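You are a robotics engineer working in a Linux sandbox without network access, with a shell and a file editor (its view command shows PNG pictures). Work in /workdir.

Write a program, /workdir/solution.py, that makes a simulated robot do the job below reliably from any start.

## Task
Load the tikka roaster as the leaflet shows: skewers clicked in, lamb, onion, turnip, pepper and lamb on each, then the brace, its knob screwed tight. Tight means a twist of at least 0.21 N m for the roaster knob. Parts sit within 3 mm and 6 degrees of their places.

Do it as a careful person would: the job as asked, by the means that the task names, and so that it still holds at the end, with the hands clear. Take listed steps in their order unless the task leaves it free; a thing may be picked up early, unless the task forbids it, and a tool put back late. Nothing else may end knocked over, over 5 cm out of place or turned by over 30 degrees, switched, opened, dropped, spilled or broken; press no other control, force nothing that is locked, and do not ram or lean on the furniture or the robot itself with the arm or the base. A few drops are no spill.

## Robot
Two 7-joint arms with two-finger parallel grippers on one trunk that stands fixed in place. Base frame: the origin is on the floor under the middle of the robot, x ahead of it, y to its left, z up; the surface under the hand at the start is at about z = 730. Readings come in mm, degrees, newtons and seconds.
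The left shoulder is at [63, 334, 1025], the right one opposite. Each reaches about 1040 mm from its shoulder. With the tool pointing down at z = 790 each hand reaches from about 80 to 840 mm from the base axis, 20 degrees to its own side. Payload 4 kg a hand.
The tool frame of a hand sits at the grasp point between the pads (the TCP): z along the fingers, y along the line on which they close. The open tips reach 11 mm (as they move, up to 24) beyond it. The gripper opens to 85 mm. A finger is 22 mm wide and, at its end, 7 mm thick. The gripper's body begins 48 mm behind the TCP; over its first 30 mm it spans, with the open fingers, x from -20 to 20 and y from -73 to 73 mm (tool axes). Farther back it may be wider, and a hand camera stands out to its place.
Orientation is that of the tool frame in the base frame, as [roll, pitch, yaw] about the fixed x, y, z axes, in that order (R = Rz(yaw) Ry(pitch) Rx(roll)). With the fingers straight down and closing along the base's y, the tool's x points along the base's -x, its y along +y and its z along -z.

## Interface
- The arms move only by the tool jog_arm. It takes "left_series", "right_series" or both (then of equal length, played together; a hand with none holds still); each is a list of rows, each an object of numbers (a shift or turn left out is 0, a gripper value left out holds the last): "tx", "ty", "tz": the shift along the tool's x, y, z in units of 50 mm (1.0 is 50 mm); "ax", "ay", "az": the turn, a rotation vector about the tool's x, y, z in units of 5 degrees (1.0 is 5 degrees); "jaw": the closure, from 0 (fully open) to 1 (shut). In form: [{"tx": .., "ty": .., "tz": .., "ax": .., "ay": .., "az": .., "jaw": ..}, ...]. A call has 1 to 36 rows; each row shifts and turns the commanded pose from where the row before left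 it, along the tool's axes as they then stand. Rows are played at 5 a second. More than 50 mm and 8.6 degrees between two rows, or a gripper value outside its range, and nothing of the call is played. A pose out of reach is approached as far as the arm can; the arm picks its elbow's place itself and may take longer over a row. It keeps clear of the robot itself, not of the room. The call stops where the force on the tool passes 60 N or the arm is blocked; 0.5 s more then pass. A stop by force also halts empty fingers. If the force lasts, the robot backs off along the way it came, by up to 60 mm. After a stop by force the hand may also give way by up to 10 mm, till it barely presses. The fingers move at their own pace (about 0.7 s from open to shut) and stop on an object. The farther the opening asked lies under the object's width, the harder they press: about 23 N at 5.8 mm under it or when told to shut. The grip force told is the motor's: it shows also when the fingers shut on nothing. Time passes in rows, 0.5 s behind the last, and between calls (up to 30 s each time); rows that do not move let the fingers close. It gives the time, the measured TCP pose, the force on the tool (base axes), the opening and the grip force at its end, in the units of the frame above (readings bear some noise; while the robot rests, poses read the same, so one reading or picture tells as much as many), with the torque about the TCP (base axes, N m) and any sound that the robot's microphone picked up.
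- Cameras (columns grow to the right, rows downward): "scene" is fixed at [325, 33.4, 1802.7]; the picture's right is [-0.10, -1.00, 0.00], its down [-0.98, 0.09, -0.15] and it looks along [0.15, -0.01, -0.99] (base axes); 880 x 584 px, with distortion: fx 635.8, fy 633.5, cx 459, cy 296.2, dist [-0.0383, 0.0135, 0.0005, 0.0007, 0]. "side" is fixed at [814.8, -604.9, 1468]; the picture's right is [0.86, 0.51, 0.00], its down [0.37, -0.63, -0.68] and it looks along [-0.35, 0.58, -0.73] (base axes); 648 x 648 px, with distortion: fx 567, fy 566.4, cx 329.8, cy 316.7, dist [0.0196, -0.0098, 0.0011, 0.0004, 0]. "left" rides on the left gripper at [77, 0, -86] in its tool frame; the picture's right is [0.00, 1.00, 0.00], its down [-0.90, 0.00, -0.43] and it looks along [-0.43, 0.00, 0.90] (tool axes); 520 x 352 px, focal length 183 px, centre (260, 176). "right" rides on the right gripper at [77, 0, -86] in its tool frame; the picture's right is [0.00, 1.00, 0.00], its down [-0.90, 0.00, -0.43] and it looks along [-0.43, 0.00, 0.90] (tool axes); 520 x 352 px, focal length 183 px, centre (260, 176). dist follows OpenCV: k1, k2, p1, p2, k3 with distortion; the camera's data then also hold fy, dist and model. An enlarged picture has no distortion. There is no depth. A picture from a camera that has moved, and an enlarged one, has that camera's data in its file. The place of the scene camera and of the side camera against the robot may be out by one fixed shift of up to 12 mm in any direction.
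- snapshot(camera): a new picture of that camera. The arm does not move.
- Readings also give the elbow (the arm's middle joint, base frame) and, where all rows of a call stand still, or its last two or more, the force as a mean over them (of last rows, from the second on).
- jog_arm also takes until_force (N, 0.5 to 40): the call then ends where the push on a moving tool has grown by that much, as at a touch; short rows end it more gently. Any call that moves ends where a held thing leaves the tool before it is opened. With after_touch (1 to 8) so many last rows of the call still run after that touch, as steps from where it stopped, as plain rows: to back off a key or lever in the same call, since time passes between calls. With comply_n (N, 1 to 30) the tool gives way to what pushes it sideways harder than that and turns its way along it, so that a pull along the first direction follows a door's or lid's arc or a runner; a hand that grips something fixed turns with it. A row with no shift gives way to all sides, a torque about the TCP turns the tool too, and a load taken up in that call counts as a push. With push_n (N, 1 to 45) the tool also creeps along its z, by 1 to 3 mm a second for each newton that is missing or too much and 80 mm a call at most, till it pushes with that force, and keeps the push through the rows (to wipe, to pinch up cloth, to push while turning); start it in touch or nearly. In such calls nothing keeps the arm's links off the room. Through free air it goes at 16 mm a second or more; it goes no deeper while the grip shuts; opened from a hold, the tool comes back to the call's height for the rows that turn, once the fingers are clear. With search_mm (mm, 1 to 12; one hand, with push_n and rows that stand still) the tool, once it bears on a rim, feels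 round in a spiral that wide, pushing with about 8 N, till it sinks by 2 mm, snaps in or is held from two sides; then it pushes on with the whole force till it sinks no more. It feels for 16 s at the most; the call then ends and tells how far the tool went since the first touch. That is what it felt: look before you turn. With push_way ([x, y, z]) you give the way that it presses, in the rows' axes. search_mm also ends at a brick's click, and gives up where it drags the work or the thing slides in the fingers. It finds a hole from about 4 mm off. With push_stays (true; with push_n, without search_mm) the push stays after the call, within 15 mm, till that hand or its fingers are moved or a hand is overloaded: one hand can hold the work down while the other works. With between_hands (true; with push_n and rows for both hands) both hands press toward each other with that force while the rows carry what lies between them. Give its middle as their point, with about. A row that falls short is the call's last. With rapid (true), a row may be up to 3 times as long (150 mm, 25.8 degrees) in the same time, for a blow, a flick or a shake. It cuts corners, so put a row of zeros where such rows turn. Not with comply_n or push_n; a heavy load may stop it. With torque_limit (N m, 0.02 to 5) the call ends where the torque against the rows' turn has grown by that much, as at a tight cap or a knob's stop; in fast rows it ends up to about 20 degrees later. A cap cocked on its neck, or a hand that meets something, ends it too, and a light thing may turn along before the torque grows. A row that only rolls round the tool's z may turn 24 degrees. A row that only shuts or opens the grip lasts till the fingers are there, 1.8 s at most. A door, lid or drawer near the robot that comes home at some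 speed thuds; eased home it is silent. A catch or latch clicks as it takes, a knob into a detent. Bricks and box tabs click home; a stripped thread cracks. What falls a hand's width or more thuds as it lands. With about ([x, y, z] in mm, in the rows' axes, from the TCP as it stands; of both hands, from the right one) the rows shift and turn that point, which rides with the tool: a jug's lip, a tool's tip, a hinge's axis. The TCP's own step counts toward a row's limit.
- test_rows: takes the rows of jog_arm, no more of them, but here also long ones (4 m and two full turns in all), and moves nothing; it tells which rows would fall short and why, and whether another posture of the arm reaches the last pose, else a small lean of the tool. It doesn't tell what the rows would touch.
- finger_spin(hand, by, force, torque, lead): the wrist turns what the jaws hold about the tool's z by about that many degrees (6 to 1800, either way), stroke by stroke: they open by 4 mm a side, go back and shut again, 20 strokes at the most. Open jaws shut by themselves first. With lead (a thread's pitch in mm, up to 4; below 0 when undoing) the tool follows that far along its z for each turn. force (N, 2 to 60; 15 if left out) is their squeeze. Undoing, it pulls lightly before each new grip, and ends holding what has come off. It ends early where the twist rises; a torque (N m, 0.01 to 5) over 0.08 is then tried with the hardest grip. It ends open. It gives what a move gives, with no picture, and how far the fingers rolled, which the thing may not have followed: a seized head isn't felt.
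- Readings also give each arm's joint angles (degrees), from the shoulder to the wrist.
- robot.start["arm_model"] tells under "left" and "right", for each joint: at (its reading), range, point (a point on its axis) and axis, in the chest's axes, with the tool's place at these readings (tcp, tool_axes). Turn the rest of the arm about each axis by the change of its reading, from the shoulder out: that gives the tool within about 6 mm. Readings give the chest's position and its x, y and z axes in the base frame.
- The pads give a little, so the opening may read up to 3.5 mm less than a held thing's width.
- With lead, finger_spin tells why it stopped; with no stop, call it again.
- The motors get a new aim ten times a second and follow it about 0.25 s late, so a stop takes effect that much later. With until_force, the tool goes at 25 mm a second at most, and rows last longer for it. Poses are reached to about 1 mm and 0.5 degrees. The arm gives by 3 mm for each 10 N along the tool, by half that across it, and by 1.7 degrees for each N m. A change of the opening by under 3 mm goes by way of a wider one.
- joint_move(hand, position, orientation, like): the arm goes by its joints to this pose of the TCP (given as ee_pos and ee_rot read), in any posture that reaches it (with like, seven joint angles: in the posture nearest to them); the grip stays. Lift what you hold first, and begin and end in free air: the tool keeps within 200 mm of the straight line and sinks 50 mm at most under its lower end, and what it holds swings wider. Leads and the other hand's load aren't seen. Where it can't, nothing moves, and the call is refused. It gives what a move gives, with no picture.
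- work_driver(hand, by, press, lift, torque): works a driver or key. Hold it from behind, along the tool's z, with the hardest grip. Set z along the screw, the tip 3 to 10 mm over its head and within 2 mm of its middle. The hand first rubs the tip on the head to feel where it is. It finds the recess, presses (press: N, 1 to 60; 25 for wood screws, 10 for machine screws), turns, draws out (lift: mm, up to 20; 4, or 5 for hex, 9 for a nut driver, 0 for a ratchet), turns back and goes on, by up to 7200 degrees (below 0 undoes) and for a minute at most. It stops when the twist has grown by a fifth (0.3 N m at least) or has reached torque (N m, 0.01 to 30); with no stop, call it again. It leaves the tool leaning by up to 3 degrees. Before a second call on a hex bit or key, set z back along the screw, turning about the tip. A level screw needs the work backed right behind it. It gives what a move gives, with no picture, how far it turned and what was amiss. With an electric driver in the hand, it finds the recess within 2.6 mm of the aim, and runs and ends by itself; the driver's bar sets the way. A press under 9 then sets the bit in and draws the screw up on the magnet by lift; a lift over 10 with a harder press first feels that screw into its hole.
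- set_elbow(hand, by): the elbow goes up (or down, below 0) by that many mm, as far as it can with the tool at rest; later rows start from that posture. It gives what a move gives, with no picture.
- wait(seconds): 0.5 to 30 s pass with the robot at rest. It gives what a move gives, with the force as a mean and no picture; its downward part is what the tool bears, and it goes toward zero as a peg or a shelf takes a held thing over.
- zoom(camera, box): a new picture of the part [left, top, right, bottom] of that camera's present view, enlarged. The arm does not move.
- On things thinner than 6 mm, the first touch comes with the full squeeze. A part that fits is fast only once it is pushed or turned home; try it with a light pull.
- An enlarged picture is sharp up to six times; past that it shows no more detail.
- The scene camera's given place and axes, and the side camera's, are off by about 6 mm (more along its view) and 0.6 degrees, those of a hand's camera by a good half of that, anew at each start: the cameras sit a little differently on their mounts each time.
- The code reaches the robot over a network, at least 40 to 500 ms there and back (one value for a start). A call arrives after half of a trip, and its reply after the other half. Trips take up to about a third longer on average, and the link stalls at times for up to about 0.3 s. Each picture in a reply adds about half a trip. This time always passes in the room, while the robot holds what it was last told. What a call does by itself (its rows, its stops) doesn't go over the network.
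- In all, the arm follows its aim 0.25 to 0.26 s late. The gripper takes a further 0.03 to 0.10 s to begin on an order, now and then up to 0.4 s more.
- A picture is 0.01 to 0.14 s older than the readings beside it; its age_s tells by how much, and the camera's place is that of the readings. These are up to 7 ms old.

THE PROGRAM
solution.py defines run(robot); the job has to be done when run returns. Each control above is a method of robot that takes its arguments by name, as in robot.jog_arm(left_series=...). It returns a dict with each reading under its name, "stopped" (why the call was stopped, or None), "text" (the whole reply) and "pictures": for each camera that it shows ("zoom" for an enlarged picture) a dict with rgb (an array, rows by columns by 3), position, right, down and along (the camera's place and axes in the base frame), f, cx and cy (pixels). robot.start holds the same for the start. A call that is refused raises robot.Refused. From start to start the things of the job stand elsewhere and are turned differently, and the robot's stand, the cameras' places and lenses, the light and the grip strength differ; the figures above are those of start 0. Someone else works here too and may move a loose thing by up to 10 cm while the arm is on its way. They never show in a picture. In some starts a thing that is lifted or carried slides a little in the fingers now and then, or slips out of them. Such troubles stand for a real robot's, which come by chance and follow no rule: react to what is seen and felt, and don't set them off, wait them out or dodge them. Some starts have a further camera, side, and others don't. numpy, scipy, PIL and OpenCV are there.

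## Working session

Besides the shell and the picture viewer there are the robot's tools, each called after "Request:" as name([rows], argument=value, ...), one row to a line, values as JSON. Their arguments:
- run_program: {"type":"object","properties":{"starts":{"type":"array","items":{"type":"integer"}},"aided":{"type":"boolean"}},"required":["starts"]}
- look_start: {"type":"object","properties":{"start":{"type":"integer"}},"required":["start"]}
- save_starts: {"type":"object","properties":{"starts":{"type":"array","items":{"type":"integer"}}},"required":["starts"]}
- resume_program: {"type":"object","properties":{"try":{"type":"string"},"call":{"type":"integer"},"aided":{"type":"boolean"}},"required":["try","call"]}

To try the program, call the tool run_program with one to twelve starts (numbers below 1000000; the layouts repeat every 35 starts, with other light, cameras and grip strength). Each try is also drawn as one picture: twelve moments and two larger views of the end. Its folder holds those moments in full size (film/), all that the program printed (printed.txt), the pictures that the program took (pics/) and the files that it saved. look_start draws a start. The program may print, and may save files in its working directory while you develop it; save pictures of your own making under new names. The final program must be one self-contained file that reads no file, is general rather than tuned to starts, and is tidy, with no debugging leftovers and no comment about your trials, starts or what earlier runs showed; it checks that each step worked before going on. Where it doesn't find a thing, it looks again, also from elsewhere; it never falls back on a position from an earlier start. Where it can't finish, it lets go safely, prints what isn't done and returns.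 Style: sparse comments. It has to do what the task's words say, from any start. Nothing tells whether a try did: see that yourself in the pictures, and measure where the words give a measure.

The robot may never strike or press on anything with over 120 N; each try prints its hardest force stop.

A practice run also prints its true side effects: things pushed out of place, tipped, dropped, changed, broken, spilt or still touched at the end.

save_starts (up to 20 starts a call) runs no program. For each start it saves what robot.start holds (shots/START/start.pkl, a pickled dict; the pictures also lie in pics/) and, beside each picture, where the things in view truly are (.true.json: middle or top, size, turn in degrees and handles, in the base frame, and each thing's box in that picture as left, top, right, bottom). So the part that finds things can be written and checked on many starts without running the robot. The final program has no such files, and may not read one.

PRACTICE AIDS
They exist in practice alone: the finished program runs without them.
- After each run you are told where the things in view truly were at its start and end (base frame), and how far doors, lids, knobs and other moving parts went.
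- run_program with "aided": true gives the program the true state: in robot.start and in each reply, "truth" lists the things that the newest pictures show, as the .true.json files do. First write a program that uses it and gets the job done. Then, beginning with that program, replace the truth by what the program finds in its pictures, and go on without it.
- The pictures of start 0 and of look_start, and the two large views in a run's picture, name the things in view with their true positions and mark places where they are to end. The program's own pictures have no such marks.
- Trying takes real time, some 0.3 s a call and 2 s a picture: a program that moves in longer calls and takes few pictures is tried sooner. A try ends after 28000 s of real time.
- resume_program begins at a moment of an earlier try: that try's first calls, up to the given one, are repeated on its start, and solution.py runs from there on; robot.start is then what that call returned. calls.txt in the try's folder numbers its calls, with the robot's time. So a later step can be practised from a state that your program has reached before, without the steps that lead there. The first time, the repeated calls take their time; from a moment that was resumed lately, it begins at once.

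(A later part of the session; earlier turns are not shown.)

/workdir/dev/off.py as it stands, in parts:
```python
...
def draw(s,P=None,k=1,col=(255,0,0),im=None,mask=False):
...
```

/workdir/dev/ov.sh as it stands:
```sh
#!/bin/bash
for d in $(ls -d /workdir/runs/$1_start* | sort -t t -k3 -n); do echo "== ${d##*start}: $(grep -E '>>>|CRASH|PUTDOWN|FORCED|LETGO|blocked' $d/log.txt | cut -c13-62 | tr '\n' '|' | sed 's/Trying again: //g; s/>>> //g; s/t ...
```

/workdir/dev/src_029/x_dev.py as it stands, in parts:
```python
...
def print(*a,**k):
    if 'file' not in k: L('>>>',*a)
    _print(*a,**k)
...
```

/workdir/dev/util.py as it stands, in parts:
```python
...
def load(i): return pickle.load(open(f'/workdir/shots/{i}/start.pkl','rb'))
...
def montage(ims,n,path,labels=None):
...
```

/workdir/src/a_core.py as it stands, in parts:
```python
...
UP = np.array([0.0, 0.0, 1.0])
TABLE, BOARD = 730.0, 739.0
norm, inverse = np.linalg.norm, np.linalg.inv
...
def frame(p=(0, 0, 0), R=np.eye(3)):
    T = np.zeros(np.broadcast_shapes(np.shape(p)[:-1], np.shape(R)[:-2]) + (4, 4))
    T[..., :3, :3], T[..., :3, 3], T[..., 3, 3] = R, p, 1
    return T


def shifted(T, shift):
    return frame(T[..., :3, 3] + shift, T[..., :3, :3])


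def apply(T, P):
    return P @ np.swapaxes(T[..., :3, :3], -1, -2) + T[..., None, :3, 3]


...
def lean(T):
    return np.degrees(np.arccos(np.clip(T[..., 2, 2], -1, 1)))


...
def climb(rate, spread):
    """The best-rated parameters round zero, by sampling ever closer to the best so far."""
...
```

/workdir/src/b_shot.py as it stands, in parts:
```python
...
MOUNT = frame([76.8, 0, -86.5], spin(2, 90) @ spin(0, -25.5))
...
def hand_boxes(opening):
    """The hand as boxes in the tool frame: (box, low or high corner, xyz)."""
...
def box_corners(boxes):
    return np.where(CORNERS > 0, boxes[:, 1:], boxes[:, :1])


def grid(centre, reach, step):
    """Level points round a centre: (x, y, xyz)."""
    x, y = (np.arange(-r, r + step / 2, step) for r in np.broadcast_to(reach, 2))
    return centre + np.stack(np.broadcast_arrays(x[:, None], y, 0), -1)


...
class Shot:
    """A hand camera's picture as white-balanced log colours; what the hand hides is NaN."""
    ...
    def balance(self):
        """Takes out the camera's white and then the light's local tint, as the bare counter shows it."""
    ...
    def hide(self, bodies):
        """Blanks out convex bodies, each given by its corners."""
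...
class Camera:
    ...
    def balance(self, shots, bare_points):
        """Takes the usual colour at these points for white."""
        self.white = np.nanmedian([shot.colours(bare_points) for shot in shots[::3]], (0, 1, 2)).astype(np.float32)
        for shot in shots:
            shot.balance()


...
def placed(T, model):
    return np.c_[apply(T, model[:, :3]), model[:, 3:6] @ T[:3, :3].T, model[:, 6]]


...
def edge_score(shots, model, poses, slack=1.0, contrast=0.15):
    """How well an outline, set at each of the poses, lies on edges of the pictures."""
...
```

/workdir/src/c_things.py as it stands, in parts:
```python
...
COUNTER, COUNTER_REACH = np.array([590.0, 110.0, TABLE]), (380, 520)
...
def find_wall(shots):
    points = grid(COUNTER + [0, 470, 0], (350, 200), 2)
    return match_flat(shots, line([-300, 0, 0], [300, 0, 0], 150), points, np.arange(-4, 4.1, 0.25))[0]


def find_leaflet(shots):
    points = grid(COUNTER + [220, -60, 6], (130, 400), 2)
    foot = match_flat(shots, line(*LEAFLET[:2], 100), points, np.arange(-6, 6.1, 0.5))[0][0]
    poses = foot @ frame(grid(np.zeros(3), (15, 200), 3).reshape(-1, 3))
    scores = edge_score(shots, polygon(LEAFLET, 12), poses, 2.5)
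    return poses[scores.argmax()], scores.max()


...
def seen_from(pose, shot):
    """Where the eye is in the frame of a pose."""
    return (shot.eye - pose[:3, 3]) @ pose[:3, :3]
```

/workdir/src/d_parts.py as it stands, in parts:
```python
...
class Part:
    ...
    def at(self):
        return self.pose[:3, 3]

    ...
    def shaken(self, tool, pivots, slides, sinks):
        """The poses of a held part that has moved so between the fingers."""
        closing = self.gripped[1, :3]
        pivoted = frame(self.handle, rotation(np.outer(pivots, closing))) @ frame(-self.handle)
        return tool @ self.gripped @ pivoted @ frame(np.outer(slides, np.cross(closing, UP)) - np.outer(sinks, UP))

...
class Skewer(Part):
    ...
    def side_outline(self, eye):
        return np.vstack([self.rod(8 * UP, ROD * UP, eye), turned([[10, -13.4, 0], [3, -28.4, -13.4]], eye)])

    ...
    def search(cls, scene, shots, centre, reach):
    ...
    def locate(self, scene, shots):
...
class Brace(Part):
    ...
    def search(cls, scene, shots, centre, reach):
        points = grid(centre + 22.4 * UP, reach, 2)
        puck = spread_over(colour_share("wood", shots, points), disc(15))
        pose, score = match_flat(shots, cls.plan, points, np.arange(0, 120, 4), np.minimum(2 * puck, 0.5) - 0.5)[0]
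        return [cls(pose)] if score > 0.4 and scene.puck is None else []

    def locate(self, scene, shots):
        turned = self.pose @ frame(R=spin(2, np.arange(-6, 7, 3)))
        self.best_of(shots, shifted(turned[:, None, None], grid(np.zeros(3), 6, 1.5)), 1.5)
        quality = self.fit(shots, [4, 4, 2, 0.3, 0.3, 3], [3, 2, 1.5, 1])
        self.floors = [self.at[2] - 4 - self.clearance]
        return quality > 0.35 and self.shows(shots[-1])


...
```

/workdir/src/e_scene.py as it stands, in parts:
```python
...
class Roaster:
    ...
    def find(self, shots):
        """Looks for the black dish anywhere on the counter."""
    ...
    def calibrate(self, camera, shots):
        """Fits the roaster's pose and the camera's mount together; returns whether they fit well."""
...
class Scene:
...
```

View /workdir/v/a.png

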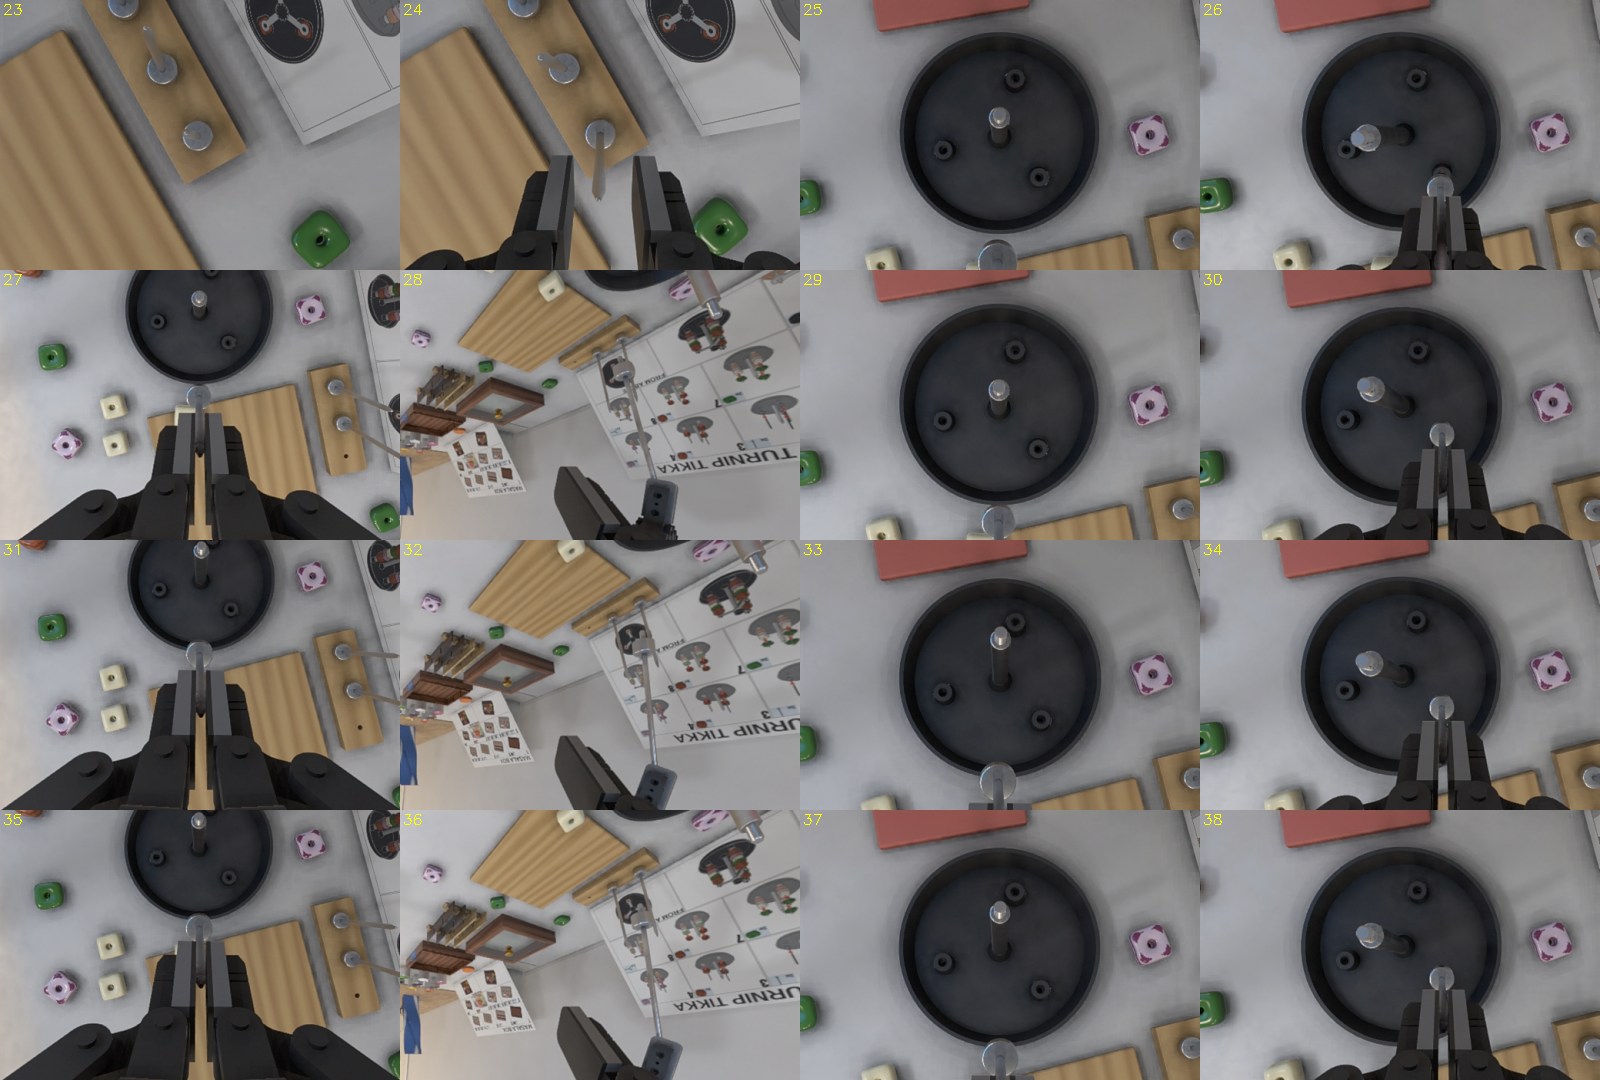

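```bash
cd /workdir; cat build.sh; cat src/x_dev.py; cat dev/off.py
```

```text
#!/bin/bash
# build.sh [dev [extra python]]
cd /workdir; cat src/[a-w]_*.py > solution.py
if [ "$1" = dev ]; then cat src/x_dev.py >> solution.py; echo "$2" >> solution.py; fi
python -m py_compile solution.py && wc -l solution.py

import pickle, time, traceback, copy, sys, warnings
np.set_printoptions(suppress=True,precision=1,linewidth=200)
warnings.simplefilter('ignore')
LIMIT=1700; EV=[]; SH=[]; LOGF=open('log.txt','w'); ST={'t':0,'n':0,'truth':None,'pics':0}
def L(*a): print('%6.1f %4d'%(ST['t'],ST['n']),*a,file=LOGF,flush=True)
_print=print
def print(*a,**k):
    if 'file' not in k: L('>>>',*a)
    _print(*a,**k)
def wrap(cls,name):
    def deco(f):
        orig=getattr(cls,name); setattr(cls,name,lambda *a,**k:f(orig,*a,**k))
    return deco
def ptxt(T): return '%s h%.0f t%.0f'%(T[:3,3],bearing(T[:3,0]),np.degrees(np.arctan2(T[2,0],-T[2,2])))
def tru(part):
    T=[t for t in ST['truth'] or [] if part.kind in t['name']]
    if not T: return ''
    t=min(T,key=lambda t:norm(t['centre']-part.at)); return 'err %s tilt %s'%(part.at-t['centre'],t['tilt'])
CALLS=[]; CMD={}
def stk(s): return [None if x is None else [p.kind for p in x] for x in s.stacks]
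@wrap(Arm,'call')
def _(f,s,c,**k):
    if ST['t']>LIMIT: raise TimeoutError
    try: r=f(s,c,**k)
    except s.robot.Refused as e: L('REFUSED',c,e,{a:np.round(b) for a,b in k.items() if a in('position','like')},s.joints); raise
    ST['t']=r.get('t',ST['t']); ST['n']+=1; ST['truth']=r.get('truth') if r.get('pictures') else ST['truth']
    if c=='joint_move': CMD[s.name]=frame(k['position'],Rotation.from_euler('xyz',k['orientation'],degrees=True).as_matrix())
    if c=='jog_arm':
        for row in k[s.name+'_series']:
            v=np.array([row.get(a,0) for a in AXES]); CMD[s.name]=CMD.get(s.name,s.tool)@frame(v[:3]*50,rotation(v[3:]*5))
    if r.get('stopped') or c=='finger_spin': CMD[s.name]=s.tool
    CALLS.append((ST['n'],s.name,c,dict(k,cmd=CMD.get(s.name),tool=s.tool,text=r['text'] if r.get('stopped') or c=='finger_spin' else None),{a:b for a,b in r.items() if a.startswith(s.name) or a in('t','stopped')}))
    h=[l for l in r['text'].splitlines() if l.startswith('heard') or 'reach' in l or 'fingers rolled' in l]
    if h or r.get('stopped'): L('  ',c,*h,'|',str(r.get('stopped')).replace('the force on the tool changed by as much as was asked','touch').split('; the commanded')[0],s.tool[:3,3],'F',s.reading('force'))
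    return r
@wrap(Arm,'look')
def _(f,s,*a,**k):
    o=f(s,*a,**k); o.i=len(SH); SH.append(dict(n=ST['n'],hand=s.name,tool=o.tool,opening=s.opening,mount=s.camera.mount,cal=s.camera.calibrated,cam=s.camera,f=o.f,c=o.centre,truth=ST['truth'],hid=[])); return o
@wrap(Shot,'hide')
def _(f,s,b):
    if hasattr(s,'i'): SH[s.i]['hid']+=list(b)
    return f(s,b)
@wrap(Arm,'swing')
def _(f,s,T,q):
    t=ST['t']; q0=s.joints; f(s,T,q); L('  swing',s.name[0],ptxt(T),'dq %.0f off %.0f dt %.1f'%(abs(q-q0).max(),abs(q-s.joints).max(),ST['t']-t))
@wrap(Arm,'grasp')
def _(f,s,p):
    try: f(s,p)
    finally: L('  grasp',p.kind,'w %.1f F %.1f'%(s.opening,s.squeeze),'force',s.reading('force'))
_fo=fit_outline; Q=[]
def fit_outline(*a):
    x,q=_fo(*a); Q.append(round(float(q),2)); return x,q
def ev(name,obj,before,shots,res,**k): EV.append(dict(name=name,kind=type(obj).__name__,before=before,after=obj.pose,shots=[s.i for s in shots],res=res,**k))
for K in (Skewer,Brace,Knob,Piece,FallenSkewer,FallenBrace):
    @wrap(K,'locate')
    def _(f,s,sc,shots):
        if not shots: return f(s,sc,shots)
        b=s.pose; Q.clear(); r=f(s,sc,shots); Q.append(round(float(s.doubt),2)); ev('locate',s,b,shots,r,roaster=sc.roaster.pose,stacks=stk(sc.roaster),leaflet=sc.leaflet); L('  locate',s.kind,r,s.at,'d',s.at-b[:3,3],'lean %.0f'%lean(s.pose),Q,tru(s),'pic',shots[-1].i); return r
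for K in (Part,Skewer):
    @wrap(K,'follow')
    def _(f,s,tool,shots):
        b=tool@s.gripped; h=s.held; Q.clear(); r=f(s,tool,shots); ev('follow',s,b,shots,r,handle=s.handle,gripped=s.gripped,tool=tool); L('  follow',s.kind,len(shots),'SLID'*int(s.held is not s.gripped),'d',(s.at-b[:3,3])@tool[:3,:3],'turn',turn_between(b,s.pose),Q,tru(s),'pic',shots[-1].i); return r
@wrap(Planner,'watching')
def _(f,s,arm,holder):
    p=f(s,arm,holder); L('  watching %.1f'%p.cost,arm.name[0],ptxt(p.path[0]),'holder',ptxt(holder.tool)); return p
@wrap(Piece,'measure')
def _(f,s,shots):
    r=f(s,shots); Q.append('m%.2f l%.0f'%(r,lean(s.pose))); return r
@wrap(Roaster,'fit')
def _(f,s,shots,*a,**k):
    b=s.pose; r=f(s,shots,*a,**k); ev('roaster',s,b,shots,r,stacks=stk(s),braced=s.braced)
    L('  roaster q %.2f'%r,s.at[:2],'d',(s.at-b[:3,3])[:2],'%.1f'%turn_between(b,s.pose)[2],'pic',shots[-1].i); return r
@wrap(Roaster,'calibrate')
def _(f,s,cam,shots):
    Q.clear(); r=f(s,cam,shots); e=inverse(MOUNT)@cam.mount; ev('cal',s,s.pose,shots,r); L('calibrate',r,Q,s.at,'%.1f'%bearing(s.pose[:3,0]),e[:3,3],turn_between(MOUNT,cam.mount)); return r
@wrap(Job,'confirm')
def _(f,s):
    part=s.entering[1]; Q.clear(); r=f(s); L('  confirm',part.kind,r,Q[-2:],'pic',len(SH)-1); EV.append(dict(name='confirm',kind=type(part).__name__,after=part.pose,shots=[len(SH)-1],res=r)); return r
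@wrap(Planner,'picking')
def _(f,s,part,goal,*a):
    t=time.time(); p=f(s,part,goal,*a); L('  picking',part.kind,'cost %.2f'%p.cost,*((p.arm.name[0],ptxt(p.path[2]),'open %.0f'%p.opening,'held',p.held[:3,3],'skew %.0f'%((bearing(p.held[1,:3])+45)%90-45),'RELAY'*int(p.relay)) if p.cost<1e9 else ()),'%.1fs'%(time.time()-t))
    if p.cost>4: EV.append(dict(name='hard',scene=copy.deepcopy(s.scene),part=s.scene.parts.index(part),readings={a:b for a,b in s.arms[0].readings.items() if a not in('pictures','truth')}))
    return p
@wrap(Planner,'route')
def _(f,s,arm,path,*a):
    t=time.time(); r=f(s,arm,path,*a); q=arm.joints; c=[]
    for p in r: c.append(round(float(s.route_cost(arm,q,p[None])[0]),1)); q=p
    if len(r)>1 or max(c)>1.5: L('  route',c,'end %.1f'%s.posture_cost(arm,q),arm.joints.round(),q.round(),'%.1fs'%(time.time()-t))
    return r
@wrap(Job,'enter')
def _(f,s,arm,part,goal,seated,h):
    e0=(arm.tool-seated)[:2,3]; r=f(s,arm,part,goal,seated,h); L('  enter',part.kind,r,arm.name[0],ptxt(seated),'want %.0f got %.1f'%(h,arm.tool[2,3]-seated[2,3]),'side',e0,(arm.tool-seated)[:2,3],'F',arm.reading('force'),'sq %.0f'%arm.squeeze); return r
@wrap(Job,'choose')
def _(f,s,kind):
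    p=f(s,kind); L('CHOOSE',type(p).__name__,p.at,'doubt %.2f lean %.0f'%(s.scene.doubt(p),lean(p.pose)),'left',len(s.roaster.lacking())); return p
@wrap(Job,'take')
def _(f,s,arm,part,plan):
    ST['grip']=plan.path[2]; return f(s,arm,part,plan)
@wrap(Arm,'grasp')
def _(f,s,p): L('  at grip off',(s.tool-ST['grip'])[:3,3]); return f(s,p)
@wrap(Arm,'glide')
def _(f,s,P):
    q=s.joints; f(s,P); L('  glide',1,'dq %.0f off %.0f miss %.1f'%(abs(P-q).max(),abs(P-s.joints).max(),s.distance_to(s.kinematics.forward(P)[2])),ptxt(s.tool))
@wrap(Job,'take_stock')
def _(f,s,*a):
    f(s,*a); L('stock',*['%s%s%.1f'%(p.kind[:3],p.at[:2].round().astype(int),p.doubt) for p in s.scene.parts])
@wrap(Job,'put_down')
def _(f,s,arm): L('PUTDOWN',arm.load.kind); return f(s,arm)
@wrap(Job,'let_go')
def _(f,s,arm): L('LETGO',arm.load.kind); return f(s,arm)
@wrap(Job,'tighten')
def _(f,s,k):
    try: return f(s,k)
    finally: L('  tighten',s.roaster.tight,'%.1f'%s.screwed)
@wrap(Scene,'find_roaster')
def _(f,s,shots):
    r=f(s,shots); L('FINDROASTER',r,s.roaster.at[:2],'%.0f'%bearing(s.roaster.pose[:3,0]),'pic',shots[0].i); return r
@wrap(Roaster,'find_turn')
def _(f,s,shots,slack,*m):
    b=s.pose; r=f(s,shots,slack,*m)
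    if m and r: L('TURNED %.0f'%turn_between(b,s.pose)[2],'pic',shots[0].i)
    return r
@wrap(Job,'photograph')
def _(f,s): L('SURVEY'); return f(s)
@wrap(Job,'look_again')
def _(f,s,kind,point):
    L('LOOK',kind.kind,point); t=time.time(); n=len(SH); f(s,kind,point); F=[p for p in s.scene.parts if isinstance(p,kind)]
    EV.append(dict(name='again',kind=kind.__name__,point=point,shots=list(range(n,len(SH))),found=[(type(p).__name__,p.pose,p.doubt) for p in F],roaster=s.roaster.pose,stacks=stk(s.roaster),leaflet=s.scene.leaflet,wall=s.scene.wall))
    L('  found',*['%s%s%.1f'%(type(p).__name__,p.middle.round().astype(int),s.scene.doubt(p)) for p in F],'pic',n,'%.0fs'%(time.time()-t))
DROPS={}; RNG=np.random.default_rng()
@wrap(Job,'bring')
def _(f,s,arm,plan,goal,*a):
    k=arm.load.kind
    if DROPS.get(k,0)>0:
        DROPS[k]-=1; u=RNG.random()
        if u<0.2: pass
        elif u<0.45: s.travel(arm,plan.path); arm.move((shifted(arm.tool,np.r_[RNG.uniform(-120,30),RNG.uniform(-150,150),0]),40))
        else:
            s.travel(arm,plan.path); v=RNG.uniform(0,1.6); p=plan.path
            arm.move(*([(p[0]+v*(p[1]-p[0]),35)] if v<1 else [(p[1],35),(p[1]+(v-1)*(p[2]-p[1]),25)]))
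            if v>1: arm.way_out=[p[2],p[1]]
        L('FORCED DROP',k,arm.load.at); arm.set_opening(arm.opening+12); arm.play([{}]*4)
    return f(s,arm,plan,goal,*a)
@wrap(Job,'carry_out')
def _(f,s):
    try: f(s)
    except Unfinished: raise
    except Exception: L('CRASH',traceback.format_exc()); _print(traceback.format_exc()[-600:]); raise
ONLY=[]
@wrap(Job,'advance')
def _(f,s):
    if ONLY and s.roaster.lacking()[0] not in ONLY: raise Unfinished('ONLY done')
    return f(s)
_init=Job.__init__
def _i(s,robot): _init(s,robot); s.troubles=s.troubles[:2]; ST['food']=[t['centre'] for t in robot.start.get('truth',[]) if 'piece' in t['name']]
@wrap(Scene,'obstacles')
def _(f,s,*a): return f(s,*a) if LAYERS or not ST['food'] else np.vstack([f(s,*a),balls(np.array(ST['food'],float),18)])
Job.__init__=_i
_run=run
def run(robot):
    t=time.time()
    try: _run(robot)
    except Exception: L('CRASH',traceback.format_exc()); _print(traceback.format_exc()[-600:])
    L('END real %.0f'%(time.time()-t))
    for x in SH: x['white']=x.pop('cam').white
    for e in EV:
        if 'scene' in e:
            sc=e['scene']; d=dict(vars(sc)); d['parts']=[(type(p).__name__,dict(vars(p),earlier=[])) for p in sc.parts]; d['misses']=[]; d['roaster']=dict(vars(sc.roaster),stacks=stk(sc.roaster)); e['scene']=d
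    pickle.dump((SH,EV,CALLS),open('dev.pkl','wb'))
    _print('\n'*3000)
import sys,os,glob,pickle,json,time,warnings
sys.path.insert(0,'/workdir/dev')
from util import montage,gam,data
import numpy as np
np.set_printoptions(suppress=True,precision=2,linewidth=170)
for f in sorted(glob.glob('/workdir/src/[a-w]_*.py')): exec(compile(open(f).read(),f,'exec'))
warnings.simplefilter('ignore')
RUNS=sorted(glob.glob('/workdir/runs/01[34]_*'))
def shots(d,cal=True):
    S,L=data(d); cams={h:Camera() for h in ('left','right')}; out=[]
    if cal and os.path.exists(d+'/mount.pkl'):
        for h,m in pickle.load(open(d+'/mount.pkl','rb')).items(): cams[h].mount=m; cams[h].calibrated=True
    for h in cams:
        G=grid(np.array([380,100,730.]),(110,330),8); cams[h].white=np.nanmedian(np.vstack([Shot(c,cams[h],c['T'],c['w']).colours(G).reshape(-1,3) for c in S if c['hand']==h and c['tag']=='survey']),0).astype(np.float32)
    for c in S:
        if c['hand']=='scene': continue
        s=Shot(c,cams[c['hand']],c['T'],c['w']); s.tag=c['tag']; s.hand=c['hand']; s.thing=c.get('thing'); s.truth=c['truth']; out.append(s)
    return out,cams,[c['truth'] for c in S if c['hand']=='scene']
def draw(s,P=None,k=1,col=(255,0,0),im=None,mask=False):
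    if im is None:
        im=gam(s.rgb).copy()
        if mask: im[np.isnan(s.log[...,0])]+=np.uint8([0,40,0])
        im=cv2.resize(im,None,fx=k,fy=k,interpolation=cv2.INTER_AREA if k<1 else cv2.INTER_CUBIC)
    if P is not None:
        for u in s.project(np.asarray(P)[...,:3].reshape(-1,3)):
            if np.isfinite(u).all() and abs(u).max()<5000: cv2.circle(im,tuple(np.int32((u*k-.5)*16)),12,col,-1,cv2.LINE_AA,4)
    return im
class Run:
    def __init__(s,d):
        s.d=d=d if '/' in d else '/workdir/runs/'+d.replace('_','_start'); s.SH,s.EV,s.CALLS=pickle.load(open(d+'/dev.pkl','rb'))
        s.files=sorted([f for f in glob.glob(d+'/pics/*.png') if '/000_' not in f],key=lambda f:int(os.path.basename(f).split('_')[0])); s.name=d.split('start')[1]
    def shot(s,i,hide=True):
        x=s.SH[i]; c=Camera(); c.mount=x['mount']; c.calibrated=x['cal']; c.white=x['white']
        o=Shot(dict(rgb=cv2.imread(s.files[i])[...,::-1].copy(),f=x['f'],cx=x['c'][0],cy=x['c'][1]),c,x['tool'],x['opening']); o.truth=x['truth']; o.opening=x['opening']; o.n=x['n']; o.hand=x['hand']
        if hide and x['hid']: o.hide(x['hid'])
        return o
def runs(p): return [Run(d) for d in sorted(glob.glob('/workdir/runs/%s_*'%p),key=lambda d:int(d.split('start')[1]))]
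KINDS={k.__name__:k for k in (Skewer,Brace,Knob,*FOODS,FallenSkewer,FallenBrace)}
def near(truth,kind,at): return min([t for t in truth if kind.lower() in t['name']],key=lambda t:norm(t['centre']-at))
def rebuild(e):
    d=e['scene']; sc=Scene(None); sc.__dict__.update(d); r=Roaster(); r.__dict__.update(d['roaster'])
    r.stacks=[None if x is None else [globals()[k.capitalize()](np.eye(4)) for k in x] for x in r.stacks]; sc.roaster=r; sc.parts=[]; sc.misses=[]
    for k,v in d['parts']:
        p=KINDS[k](v['pose']); p.__dict__.update({a:b for a,b in v.items() if a in('doubt','floors','bumps')}); sc.parts.append(p)
    rd=dict(e['readings']); arms=[Arm(None,rd,n) for n in('right','left')]
    return sc,arms,Planner(sc,arms),sc.parts[e['part']]
def ptxt(T): return '%s h%.0f t%.0f'%(T[:3,3].round(),bearing(T[:3,0]),np.degrees(np.arctan2(T[2,0],-T[2,2])))

def scene_of(e):
    sc=Scene(e.get('wall',frame([0,490,730]))); sc.leaflet=e['leaflet']; sc.roaster.pose=e['roaster']
    sc.roaster.stacks=[None if x is None else [globals()[k.capitalize()](np.eye(4)) for k in x] for x in e['stacks']]; return sc
```

```bash
cd /workdir; ./build.sh dev "LIMIT=1150"
```

```text
2470 solution.py
```

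Request:
run_program(starts=[1002,1009,1011], aided=true)

```text
start 1002: the program ran to its end; ended at 1153 s after 672 calls; force stops 0; side effects: none; picture: runs/030_start1002/film.png
truly, at the start (base frame, mm): roaster base middle [570.0, 80.0, 815.0], turned -90.0 degrees; pierced lamb piece middle [401.0, 285.0, 743.0], turned -111.0 degrees; pierced lamb piece middle [371.0, 78.0, 743.0], turned -46.0 degrees; pierced lamb piece middle [812.0, 249.0, 743.0], turned -89.0 degrees; pierced onion piece middle [686.0, -281.0, 738.0], turned 134.0 degrees; pierced onion piece middle [535.0, -237.0, 747.0], turned -93.0 degrees; pierced onion piece middle [463.0, -46.0, 745.0], turned 165.0 degrees; pierced turnip piece middle [559.0, -296.0, 740.0], turned -77.0 degrees; pierced turnip piece middle [461.0, -302.0, 740.0], turned 2.0 degrees; pierced turnip piece middle [276.0, -200.0, 740.0], turned -131.0 degrees; pierced pepper piece middle [738.0, 47.0, 737.0], turned 24.0 degrees; pierced pepper piece middle [382.0, -123.0, 737.0], turned -36.0 degrees; pierced pepper piece middle [356.0, 13.0, 737.0], turned -20.0 degrees; pierced lamb piece middle [621.0, 196.0, 748.0], turned -45.0 degrees; pierced lamb piece middle [441.0, 429.0, 743.0], turned -94.0 degrees; pierced lamb piece middle [645.0, 325.0, 747.0], turned 63.0 degrees
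truly, at the end (base frame, mm): roaster base middle [570.0, 80.0, 815.0], turned -90.0 degrees; pierced lamb piece middle [598.0, 129.0, 855.0], turned -101.0 degrees; pierced lamb piece middle [514.0, 80.0, 855.0], turned 14.0 degrees; pierced lamb piece middle [599.0, 31.0, 855.0], turned -147.0 degrees; pierced onion piece middle [514.0, 80.0, 798.0], turned -165.0 degrees; pierced onion piece middle [599.0, 129.0, 798.0], turned -75.0 degrees; pierced onion piece middle [597.0, 33.0, 798.0], turned 164.0 degrees; pierced turnip piece middle [597.0, 32.0, 816.0], turned -91.0 degrees; pierced turnip piece middle [598.0, 129.0, 816.0], turned -15.0 degrees; pierced turnip piece middle [515.0, 81.0, 816.0], turned 168.0 degrees; pierced pepper piece middle [599.0, 33.0, 834.0], turned 60.0 degrees; pierced pepper piece middle [514.0, 81.0, 834.0], turned -103.0 degrees; pierced pepper piece middle [598.0, 129.0, 834.0], turned -34.0 degrees; pierced lamb piece middle [514.0, 81.0, 777.0], turned 30.0 degrees; pierced lamb piece middle [598.0, 130.0, 777.0], turned 108.0 degrees; pierced lamb piece middle [598.0, 33.0, 777.0], turned 28.0 degrees

start 1009: the program ran to its end; ended at 1199 s after 665 calls; force stops 0; side effects: none; picture: runs/030_start1009/film.png
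truly, at the start (base frame, mm): roaster base middle [566.0, 75.0, 815.0], turned -89.0 degrees; pierced lamb piece middle [565.0, 357.0, 752.0], turned 11.0 degrees; pierced lamb piece middle [508.0, 293.0, 752.0], turned -166.0 degrees; pierced lamb piece middle [848.0, 331.0, 743.0], turned 155.0 degrees; pierced onion piece middle [387.0, -280.0, 738.0], turned 91.0 degrees; pierced onion piece middle [346.0, -59.0, 738.0], turned -141.0 degrees; pierced onion piece middle [709.0, 42.0, 738.0], turned -84.0 degrees; pierced turnip piece middle [516.0, -58.0, 749.0], turned -106.0 degrees; pierced turnip piece middle [422.0, -22.0, 740.0], turned 0.0 degrees; pierced turnip piece middle [412.0, -74.0, 740.0], turned 1.0 degrees; pierced pepper piece middle [755.0, -270.0, 737.0], turned 102.0 degrees; pierced pepper piece middle [558.0, -293.0, 737.0], turned -47.0 degrees; pierced pepper piece middle [359.0, 62.0, 737.0], turned -96.0 degrees; pierced lamb piece middle [416.0, 339.0, 743.0], turned 23.0 degrees; pierced lamb piece middle [722.0, 429.0, 743.0], turned 34.0 degrees; pierced lamb piece middle [363.0, 186.0, 743.0], turned 158.0 degrees
truly, at the end (base frame, mm): roaster base middle [566.0, 75.0, 815.0], turned -89.0 degrees; pierced lamb piece middle [594.0, 125.0, 855.0], turned -57.0 degrees; pierced lamb piece middle [511.0, 75.0, 777.0], turned 107.0 degrees; pierced lamb piece middle [595.0, 27.0, 855.0], turned 108.0 degrees; pierced onion piece middle [595.0, 27.0, 798.0], turned 91.0 degrees; pierced onion piece middle [510.0, 74.0, 798.0], turned 166.0 degrees; pierced onion piece middle [593.0, 124.0, 798.0], turned -57.0 degrees; pierced turnip piece middle [511.0, 73.0, 816.0], turned -119.0 degrees; pierced turnip piece middle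 [595.0, 28.0, 816.0], turned -15.0 degrees; pierced turnip piece middle [594.0, 124.0, 816.0], turned -16.0 degrees; pierced pepper piece middle [594.0, 125.0, 834.0], turned 135.0 degrees; pierced pepper piece middle [511.0, 74.0, 834.0], turned 16.0 degrees; pierced pepper piece middle [595.0, 27.0, 834.0], turned -116.0 degrees; pierced lamb piece middle [595.0, 28.0, 777.0], turned -46.0 degrees; pierced lamb piece middle [594.0, 124.0, 777.0], turned -73.0 degrees; pierced lamb piece middle [510.0, 75.0, 855.0], turned -73.0 degrees

start 1011: the program ran to its end; ended at 1174 s after 684 calls; force stops 0; side effects: none; picture: runs/030_start1011/film.png
truly, at the start (base frame, mm): roaster base middle [571.0, 198.0, 815.0], turned -90.0 degrees; pierced lamb piece middle [794.0, 400.0, 743.0], turned 176.0 degrees; pierced lamb piece middle [302.0, 345.0, 743.0], turned 171.0 degrees; pierced lamb piece middle [380.0, 265.0, 743.0], turned 103.0 degrees; pierced onion piece middle [373.0, -170.0, 738.0], turned -64.0 degrees; pierced onion piece middle [523.0, 9.0, 747.0], turned 20.0 degrees; pierced onion piece middle [559.0, -199.0, 738.0], turned 99.0 degrees; pierced turnip piece middle [409.0, 131.0, 740.0], turned 133.0 degrees; pierced turnip piece middle [646.0, -77.0, 749.0], turned 139.0 degrees; pierced turnip piece middle [731.0, 145.0, 740.0], turned 95.0 degrees; pierced pepper piece middle [497.0, -123.0, 746.0], turned 176.0 degrees; pierced pepper piece middle [306.0, -37.0, 737.0], turned -166.0 degrees; pierced pepper piece middle [723.0, 72.0, 737.0], turned -35.0 degrees; pierced lamb piece middle [403.0, 328.0, 743.0], turned -110.0 degrees; pierced lamb piece middle [799.0, 481.0, 743.0], turned 176.0 degrees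; pierced lamb piece middle [664.0, 522.0, 743.0], turned -86.0 degrees
truly, at the end (base frame, mm): roaster base middle [571.0, 198.0, 815.0], turned -90.0 degrees; pierced lamb piece middle [515.0, 198.0, 777.0], turned 106.0 degrees; pierced lamb piece middle [598.0, 248.0, 855.0], turned -105.0 degrees; pierced lamb piece middle [515.0, 197.0, 855.0], turned -160.0 degrees; pierced onion piece middle [599.0, 149.0, 798.0], turned 1.0 degrees; pierced onion piece middle [599.0, 247.0, 798.0], turned 14.0 degrees; pierced onion piece middle [516.0, 198.0, 798.0], turned 106.0 degrees; pierced turnip piece middle [600.0, 151.0, 816.0], turned 179.0 degrees; pierced turnip piece middle [516.0, 198.0, 816.0], turned -149.0 degrees; pierced turnip piece middle [600.0, 246.0, 816.0], turned 118.0 degrees; pierced pepper piece middle [600.0, 151.0, 834.0], turned -167.0 degrees; pierced pepper piece middle [515.0, 198.0, 834.0], turned -77.0 degrees; pierced pepper piece middle [599.0, 247.0, 834.0], turned -71.0 degrees; pierced lamb piece middle [598.0, 151.0, 855.0], turned -86.0 degrees; pierced lamb piece middle [599.0, 246.0, 777.0], turned 105.0 degrees; pierced lamb piece middle [600.0, 149.0, 777.0], turned -135.0 degrees
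```

```bash
cd /workdir; dev/ov.sh 030 600; grep -n "follow skewer\|enter skewer\|left the" runs/030_start1009/log.txt runs/030_start1002/log.txt | cut -c1-220| head -40; grep -n "turnip" runs/030_start1011/log.txt | cut -c1-220 | head -40
```

```text
== 1002: CRASH Traceback (most recent call last):|Stopped: .|CRASH Traceback (most recent call last):|
== 1009: CRASH Traceback (most recent call last):|Stopped: .|CRASH Traceback (most recent call last):|
== 1011: CRASH Traceback (most recent call last):|Stopped: .|CRASH Traceback (most recent call last):|
runs/030_start1009/log.txt:34: 136.9   73   enter skewer True r [594.   24.6 867.9] h75 t20 want 0 got -0.3 side [0.5 0.6] [ 0.2 -0. ] F [-0.5 -0.6  0.6] sq 36
runs/030_start1009/log.txt:49: 180.8   99   enter skewer True r [509.   72.5 868.8] h46 t20 want 0 got 0.2 side [ 0.2 -0.4] [0.2 0.1] F [-0.3 -0.7 -0.7] sq 36
runs/030_start1009/log.txt:63: 226.5  126   enter skewer True r [592.6 121.7 867.8] h61 t20 want 0 got 0.2 side [-0.4 -0.2] [-0.2  0.1] F [ 0.3 -0.9  0.4] sq 36
runs/030_start1002/log.txt:34: 144.6   72   enter skewer True r [597.8  29.6 868.1] h75 t20 want 0 got 0.5 side [-0.1 -0.2] [-0.3  0.2] F [-0.4 -1.3  0.8] sq 25
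runs/030_start1002/log.txt:49: 195.4  101   enter skewer True r [512.6  78.5 868.3] h45 t20 want 0 got 0.2 side [-0.3  0.4] [-0.4 -0. ] F [ 0.1 -0.6  1.3] sq 26
runs/030_start1002/log.txt:64: 245.6  128   enter skewer True r [596.9 126.4 867.9] h60 t20 want 0 got 0.3 side [-0.4  0.1] [-0.4 -0.1] F [ 0.6 -0.6  0.3] sq 25
170: 583.0  329   picking turnip cost 1.00 l [409.4 131.2 757.1] h-138 t22 open 46 held [-4.5  0.  16.1] skew 0  1.1s
172: 588.9  335   locate turnip True [408.2 131.  740.5] d [0.2 1.  0. ] lean 0 ['m0.31 l6', 0.16] err [-0.8  0.   0.5] tilt 0 pic 91
173: 588.9  335   picking turnip cost 0.80 l [409.6 132.2 757.1] h-138 t22 open 46 held [-4.5  0.  16.1] skew -0  0.7s
174: 593.4  338   locate turnip True [408.3 130.9 740.5] d [ 0.1 -0.1  0. ] lean 0 ['m0.37 l3', 0.16] err [-0.7 -0.1  0.5] tilt 0 pic 92
175: 593.4  338   picking turnip cost 0.89 l [409.7 132.1 757.1] h-137 t22 open 46 held [-4.5 -0.  16.1] skew 0  0.6s
177: 603.0  343   grasp turnip w 29.9 F 12.5 force [ 0.3 -0.6 -0.3]
178: 608.2  346   follow turnip 1  d [0. 0. 0.] turn [0. 0. 0.] [0.83] err [0.  0.5 0.2] tilt 0 pic 93
180: 618.6  353   enter turnip True l [599.5 151.9 831.4] h-90 t22 want 40 got 40.1 side [-0.3  0.3] [0.5 0.5] F [-0.4 -0.7  0.8] sq 13
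182: 625.1  358   confirm turnip True [0.8] pic 96
184: 625.1  358   picking turnip cost 1.32 l [730.2 145.9 757.1] h2 t22 open 46 held [-4.5 -0.  16.1] skew 0  1.1s
186: 634.9  364   locate turnip True [731.3 144.7 740.5] d [-0.7 -1.3  0. ] lean 0 ['m0.33 l2', 0.2] err [ 0.3 -0.3  0.5] tilt 0 pic 99
187: 634.9  364   picking turnip cost 1.09 l [729.5 144.5 757.1] h6 t22 open 46 held [-4.5 -0.  16.1] skew 0  1.2s
188: 639.6  367   locate turnip True [731.2 144.6 740.5] d [-0.2 -0.1  0. ] lean 0 ['m0.36 l2', 0.2] err [ 0.2 -0.4  0.5] tilt 0 pic 100
189: 639.6  367   picking turnip cost 1.10 l [729.3 144.5 757.1] h5 t22 open 46 held [-4.5 -0.  16.1] skew 0  1.2s
191: 650.5  373   grasp turnip w 29.7 F 10.4 force [-1.3 -0.4  0. ]
193: 657.0  377   follow turnip 1  d [0. 0. 0.] turn [0. 0. 0.] [0.7] err [0.9 0.1 0.5] tilt 0 pic 101
195: 669.5  386   enter turnip True l [598.1 245.8 830.9] h30 t22 want 40 got 39.7 side [-0.5  0.1] [-0.5  0.2] F [ 0.  -0.8 -0.6] sq 10
197: 675.8  391   confirm turnip True [0.83] pic 104
199: 675.8  391   picking turnip cost 1.80 l [646.3 -76.9 759.3] h-132 t-6 open 46 held [ 1.3  0.  15.4] skew 0  1.2s
201: 687.6  397   locate turnip True [644.4 -76.6 749.5] d [-3.6  1.4  5.5] lean 0 ['m0.39 l7', 0.4] err [-1.6  0.4  0.5] tilt 0 pic 107
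202: 687.6  397   picking turnip cost 1.64 l [643.  -75.4 766.1] h-40 t22 open 46 held [-4.5 -0.  16.1] skew 0  1.4s
204: 697.2  401   locate turnip True [646.  -76.7 749.5] d [ 1.6 -0.1  0. ] lean 0 ['m0.58 l6', 0.4] err [-0.   0.3  0.5] tilt 0 pic 108
205: 697.2  401   picking turnip cost 1.14 l [644.6 -75.5 766.1] h-41 t22 open 46 held [-4.5  0.  16.1] skew -0  0.6s
207: 706.7  406   grasp turnip w 30.5 F 8.1 force [0.3 1.  0.1]
209: 714.9  410   follow turnip 1  d [0. 0. 0.] turn [0. 0. 0.] [0.79] err [-0.  -0.2  0.3] tilt 0 pic 109
212: 724.8  417   enter turnip True l [514.9 197.4 831.2] h31 t22 want 40 got 38.6 side [-0.5 -0.1] [-1.1  0.9] F [ 0.1  0.8 -0.1] sq 8
214: 730.7  422   confirm turnip True [0.83] pic 112
```

```bash
cd /workdir; cat runs/029_start1009/pics/101_zoom.json; echo; cat runs/029_start1009/pics/004_right.json; echo; sed -n 1,130p src/b_shot.py
```

```text
{"position": [557.1, 37.5, 1177.3], "right": [0.9711, -0.2384, -0.0042], "down": [-0.2366, -0.9658, 0.1062], "along": [-0.0294, -0.1022, -0.9943], "f": 570.7, "cx": 256.9, "cy": 286.6, "age_s": 0.022}
{"position": [446.6, -129.9, 1096.1], "right": [0.0005, -1.0, 0.0002], "down": [-0.9024, -0.0003, 0.4308], "along": [-0.4308, -0.0004, -0.9024], "f": 183.2, "cx": 260.0, "cy": 176.0, "age_s": 0.045}


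# Pictures and outlines in them

MOUNT = frame([76.8, 0, -86.5], spin(2, 90) @ spin(0, -25.5))
FOCAL, PICTURE = 183.2, np.array([520, 352])


def fingertip(opening):
    """How far the fingertips reach beyond the TCP."""
    return np.interp(opening, [0, 18, 35, 56, 70, 85], [23.5, 23.5, 23, 19.5, 16, 11])


def hand_boxes(opening):
    """The hand as boxes in the tool frame: (box, low or high corner, xyz)."""
    y, tip = opening / 2, fingertip(opening)
    finger = [[(-11, y, tip - 14), (11, y + 8, tip)], [(-11, y, tip - 38), (11, y + 14, tip - 14)],
              [(-14, y - 6, tip - 52), (14, y + 30, tip - 38)], [(-20, y - 14, tip - 68), (20, y + 38, tip - 52)],
              [(-20, 0, -95), (20, 73, min(-48, tip - 68))]]
    body = [[(-38, -45, -400), (38, 45, -85)], [(-56, -20, -120), (-20, 20, -78)], [(62, -16, -122), (100, 16, -78)],
            [(20, -10, -135), (70, 10, -104)], [(0, -50, -166), (78, 50, -136)]]
    return np.sort(np.concatenate([finger, np.array(finger) * [1, -1, 1], body]), axis=1)


def box_corners(boxes):
    return np.where(CORNERS > 0, boxes[:, 1:], boxes[:, :1])


def grid(centre, reach, step):
    """Level points round a centre: (x, y, xyz)."""
    x, y = (np.arange(-r, r + step / 2, step) for r in np.broadcast_to(reach, 2))
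    return centre + np.stack(np.broadcast_arrays(x[:, None], y, 0), -1)


def sample(image, uv):
    at = np.nan_to_num(uv, nan=-9).reshape(-1, 2).astype(np.float32) - 0.5
    n = len(at)
    at = np.resize(at, (n // 1024 + 1, 1024, 2))
    values = cv2.remap(image, at, None, cv2.INTER_LINEAR, borderValue=(np.nan,) * 4)
    return values.reshape((-1,) + image.shape[2:])[:n].reshape(uv.shape[:-1] + image.shape[2:])


def hues(log):
    """Red, yellow, green and light of log colours."""
    red, yellow = log[..., 0] - log[..., 1], log[..., 1] - log[..., 2]
    return red, yellow, yellow - 1.2 * red, log.mean(-1)


class Shot:
    """A hand camera's picture as white-balanced log colours; what the hand hides is NaN."""

    def __init__(self, picture, camera, tool, opening):
        self.camera, self.tool, self.rgb = camera, tool, picture["rgb"]
        self.f, self.centre = picture["f"], np.array([picture["cx"], picture["cy"]])
        self.log = cv2.GaussianBlur(np.log(self.rgb.astype(np.float32) + 10), (0, 0), 0.8)
        margin = 0.8 if camera.calibrated else 6
        fingers = box_corners(hand_boxes(opening)[:10] + [[-margin], [margin]])
        self.hide(apply(tool, np.maximum(fingers, [-99, -99, -75])))
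        if camera.white is not None:
            self.balance()

    def balance(self):
        """Takes out the camera's white and then the light's local tint, as the bare counter shows it."""
        self.log -= self.camera.white
        cells = np.maximum(PICTURE * (self.eye[2] - TABLE) / self.f / 6, 4).astype(int)
        small, tint = cv2.resize(self.log, cells, interpolation=cv2.INTER_AREA), 0
        for limit in (0.12, 0.06):
            red, _, green, light = hues(small - tint)
            plain = (np.abs(green) < limit) & (np.abs(red) < limit + 0.04) & (light > -1.1)
            channels = np.where(plain, np.moveaxis(small, -1, 0) - light, np.nan)
            tint = np.stack([mean_over(channel, disc(13), 0.12) for channel in channels], -1)
        self.log -= cv2.resize(tint, PICTURE)

    def hide(self, bodies):
        """Blanks out convex bodies, each given by its corners."""
        hidden = np.zeros(self.log.shape[:2], np.uint8)
        for body in bodies:
            corners = self.project(body)
            corners = corners[np.isfinite(corners[:, 0])]
            if len(corners):
                cv2.fillConvexPoly(hidden, cv2.convexHull(corners.astype(np.int32)), 1)
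        self.log[hidden > 0] = np.nan

    @property
    def pose(self):
        return self.tool @ self.camera.mount

    @property
    def eye(self):
        return self.pose[:3, 3]

    def project(self, P):
        pose = self.pose
        q = (P - pose[:3, 3]) @ pose[:3, :3]
        return q[..., :2] / np.where(q[..., 2:] > 1, q[..., 2:], np.nan) * self.f + self.centre

    def rays(self, uv):
        xy = (uv - self.centre) / self.f
        return unit(np.concatenate([xy, np.ones_like(xy[..., :1])], -1)) @ self.pose[:3, :3].T

    def on_level(self, uv, z):
        ray = self.rays(uv)
        return self.eye + ray * (z - self.eye[2]) / ray[..., 2:]

    def scale(self, P):
        """Pixels to the millimetre at P."""
        return self.f / ((P - self.eye) @ self.pose[:3, 2])

    def colours(self, P):
        return sample(self.log, self.project(P))

    def across(self, P, tangents):
        """Where outline points appear, and the picture's direction across the outline there."""
        uv = self.project(P)
        along = unit(self.project(P + 0.1 * tangents) - uv)
        return uv, np.stack([-along[..., 1], along[..., 0]], -1)

    def step(self, uv, normal, polarity, width=0.8):
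        """Edge strength: the rise in brightness (polarity 1 or -1) or any change of colour (0)."""
        change = sample(self.log, uv + width * normal) - sample(self.log, uv - width * normal)
        return np.where(polarity == 0, norm(change, axis=-1) / 1.7, polarity * change.mean(-1))


class Camera:
    def __init__(self):
        self.mount, self.calibrated, self.white = MOUNT, False, None

    def balance(self, shots, bare_points):
        """Takes the usual colour at these points for white."""
```

```bash
cd /workdir/dev; cat > plain.py <<'EOF'
from off import *
class Plain:
    """a run without dev.pkl: shots rebuilt from the saved pictures; i is 1-based as in s38"""
    def __init__(s,name):
        s.d='/workdir/runs/'+name.replace('_','_start'); s.name=name
        s.files=sorted([f for f in glob.glob(s.d+'/pics/*.png') if '/000_' not in f],key=lambda f:int(os.path.basename(f).split('_')[0]))
        s.cams={'r':Camera(),'l':Camera()}
        s.J=[json.load(open(f[:-4]+'.json')) for f in s.files]
        wide,tiles=[],[]
        for h,first in (('r',1),('l',7)):
            sh=[s.shot(first+k,h) for k in range(6)]
            s.cams[h].balance(sh,grid(np.array([380,100,TABLE]),(110,330),8)); wide+=sh[::3]; tiles+=[x for x in sh if x not in sh[::3]]
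        s.scene=sc=Scene(find_wall(wide[2:])[0]); sc.leaflet=find_leaflet(wide)[0]; sc.roaster.find(wide)
        for h,first in (('l',13),('r',17)):
            ok=sc.roaster.calibrate(s.cams[h],[s.shot(first+k,h) for k in range(4)]); assert ok
        sc.wall,sc.leaflet=find_wall(wide[2:])[0],find_leaflet(wide)[0]; s.wide,s.tiles=wide,tiles
    def tool(s,i):
        j=s.J[i-1]; R=np.array([j['right'],j['down'],j['along']]).T; u,_,v=np.linalg.svd(R)
        return frame(j['position'],u@v)@inverse(MOUNT)
    def shot(s,i,h,opening=85):
        j=s.J[i-1]; return Shot(dict(rgb=cv2.imread(s.files[i-1])[...,::-1].copy(),f=j['f'],cx=j['cx'],cy=j['cy']),s.cams[h],s.tool(i),opening)
EOF
cat > t2.py <<'EOF'
from plain import *
r=Plain('029_1009'); sc=r.scene
print(sc.roaster.at)
sk=Skewer.search(sc,r.tiles,COUNTER,COUNTER_REACH); print([p.at for p in sk])
sh=[r.shot(21,'r'),r.shot(23,'r'),r.shot(24,'r',20)]
p=min(sk,key=lambda p:p.at[1]); print(p.locate(sc,sh),p.at,lean(p.pose))
near=r.tool(24); grip=shifted(near,-48*UP); held=inverse(grip)@p.pose; held[1,3]-=apply(held,p.handle[None])[0,1]; print(held)
p.gripped=p.held=held
ims=[]
for a in range(27,56,4):
    try:
        tool=r.tool(a); s=r.shot(a+1,'l'); s.hide(apply(tool,box_corners(hand_boxes(4))))
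        model=p.side_outline(seen_from(tool@p.held,s))
        rate=lambda x,sl: edge_score([s],model,p.shaken(tool,*x.T),sl,0.08)
        moves=np.array(list(product(np.arange(-45,45,0.8),range(-12,13,3),range(-24,25,2))))
        best=moves[rate(moves,1.2).argmax()]; best+=climb(lambda x:rate(best+x,0.5),[1,2,1.5])
        moves=np.array(list(product(np.arange(-45,45,0.8),range(-18,19,3),range(-24,45,2))))
        b2=moves[rate(moves,1.2).argmax()]; b2+=climb(lambda x:rate(b2+x,0.5),[1,2,1.5])
        print(a,best,rate(best,0.5),b2,rate(b2,0.5))
        im=draw(s,placed(p.shaken(tool,*best)[0],model),k=1.5); im=draw(s,placed(p.shaken(tool,*b2)[0],model),k=1.5,im=im,col=(0,255,0)); ims.append(im)
    except Exception as e: print(a,e)
montage(ims[:4],2,'/workdir/v/a.png')
EOF
export OMP_NUM_THREADS=1 OPENBLAS_NUM_THREADS=1; python t2.py
```

```text
[566.12  76.16 730.  ]
[array([ 716. , -160. ,  761.7]), array([ 716. , -110. ,  761.7]), array([716. , -60. , 761.7])]
True [ 714.25 -161.6   761.82] 2.5744257143941884
[[  0.47   0.81   0.34 -33.04]
 [  0.86  -0.5   -0.     0.46]
 [  0.17   0.3   -0.94  98.98]
 [  0.     0.     0.     1.  ]]
27 [-8.36 -4.71 15.58] [0.76] [-0.49  0.93 37.45] [0.9]
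31 [-6.51 -4.98 26.4 ] [0.7] [-0.3   1.32 37.97] [0.92]
35 [ -1.68   0.97 -25.71] [0.69] [-1.54  0.96 37.9 ] [0.91]
39 [-8.41 -3.8  19.71] [0.76] [-3.99  0.17 40.33] [0.9]
43 [ -4.21  -0.6  -22.08] [0.72] [-2.94  0.05 37.13] [0.91]
47 [-44.66 -12.5  -24.26] [0.] [-44.66 -18.5  -24.26] [0.]
51 [-44.66 -12.5  -24.26] [0.] [-44.66 -18.5  -24.26] [0.]
55 [-44.66 -12.5  -24.26] [0.] [-44.66 -18.5  -24.26] [0.]
```

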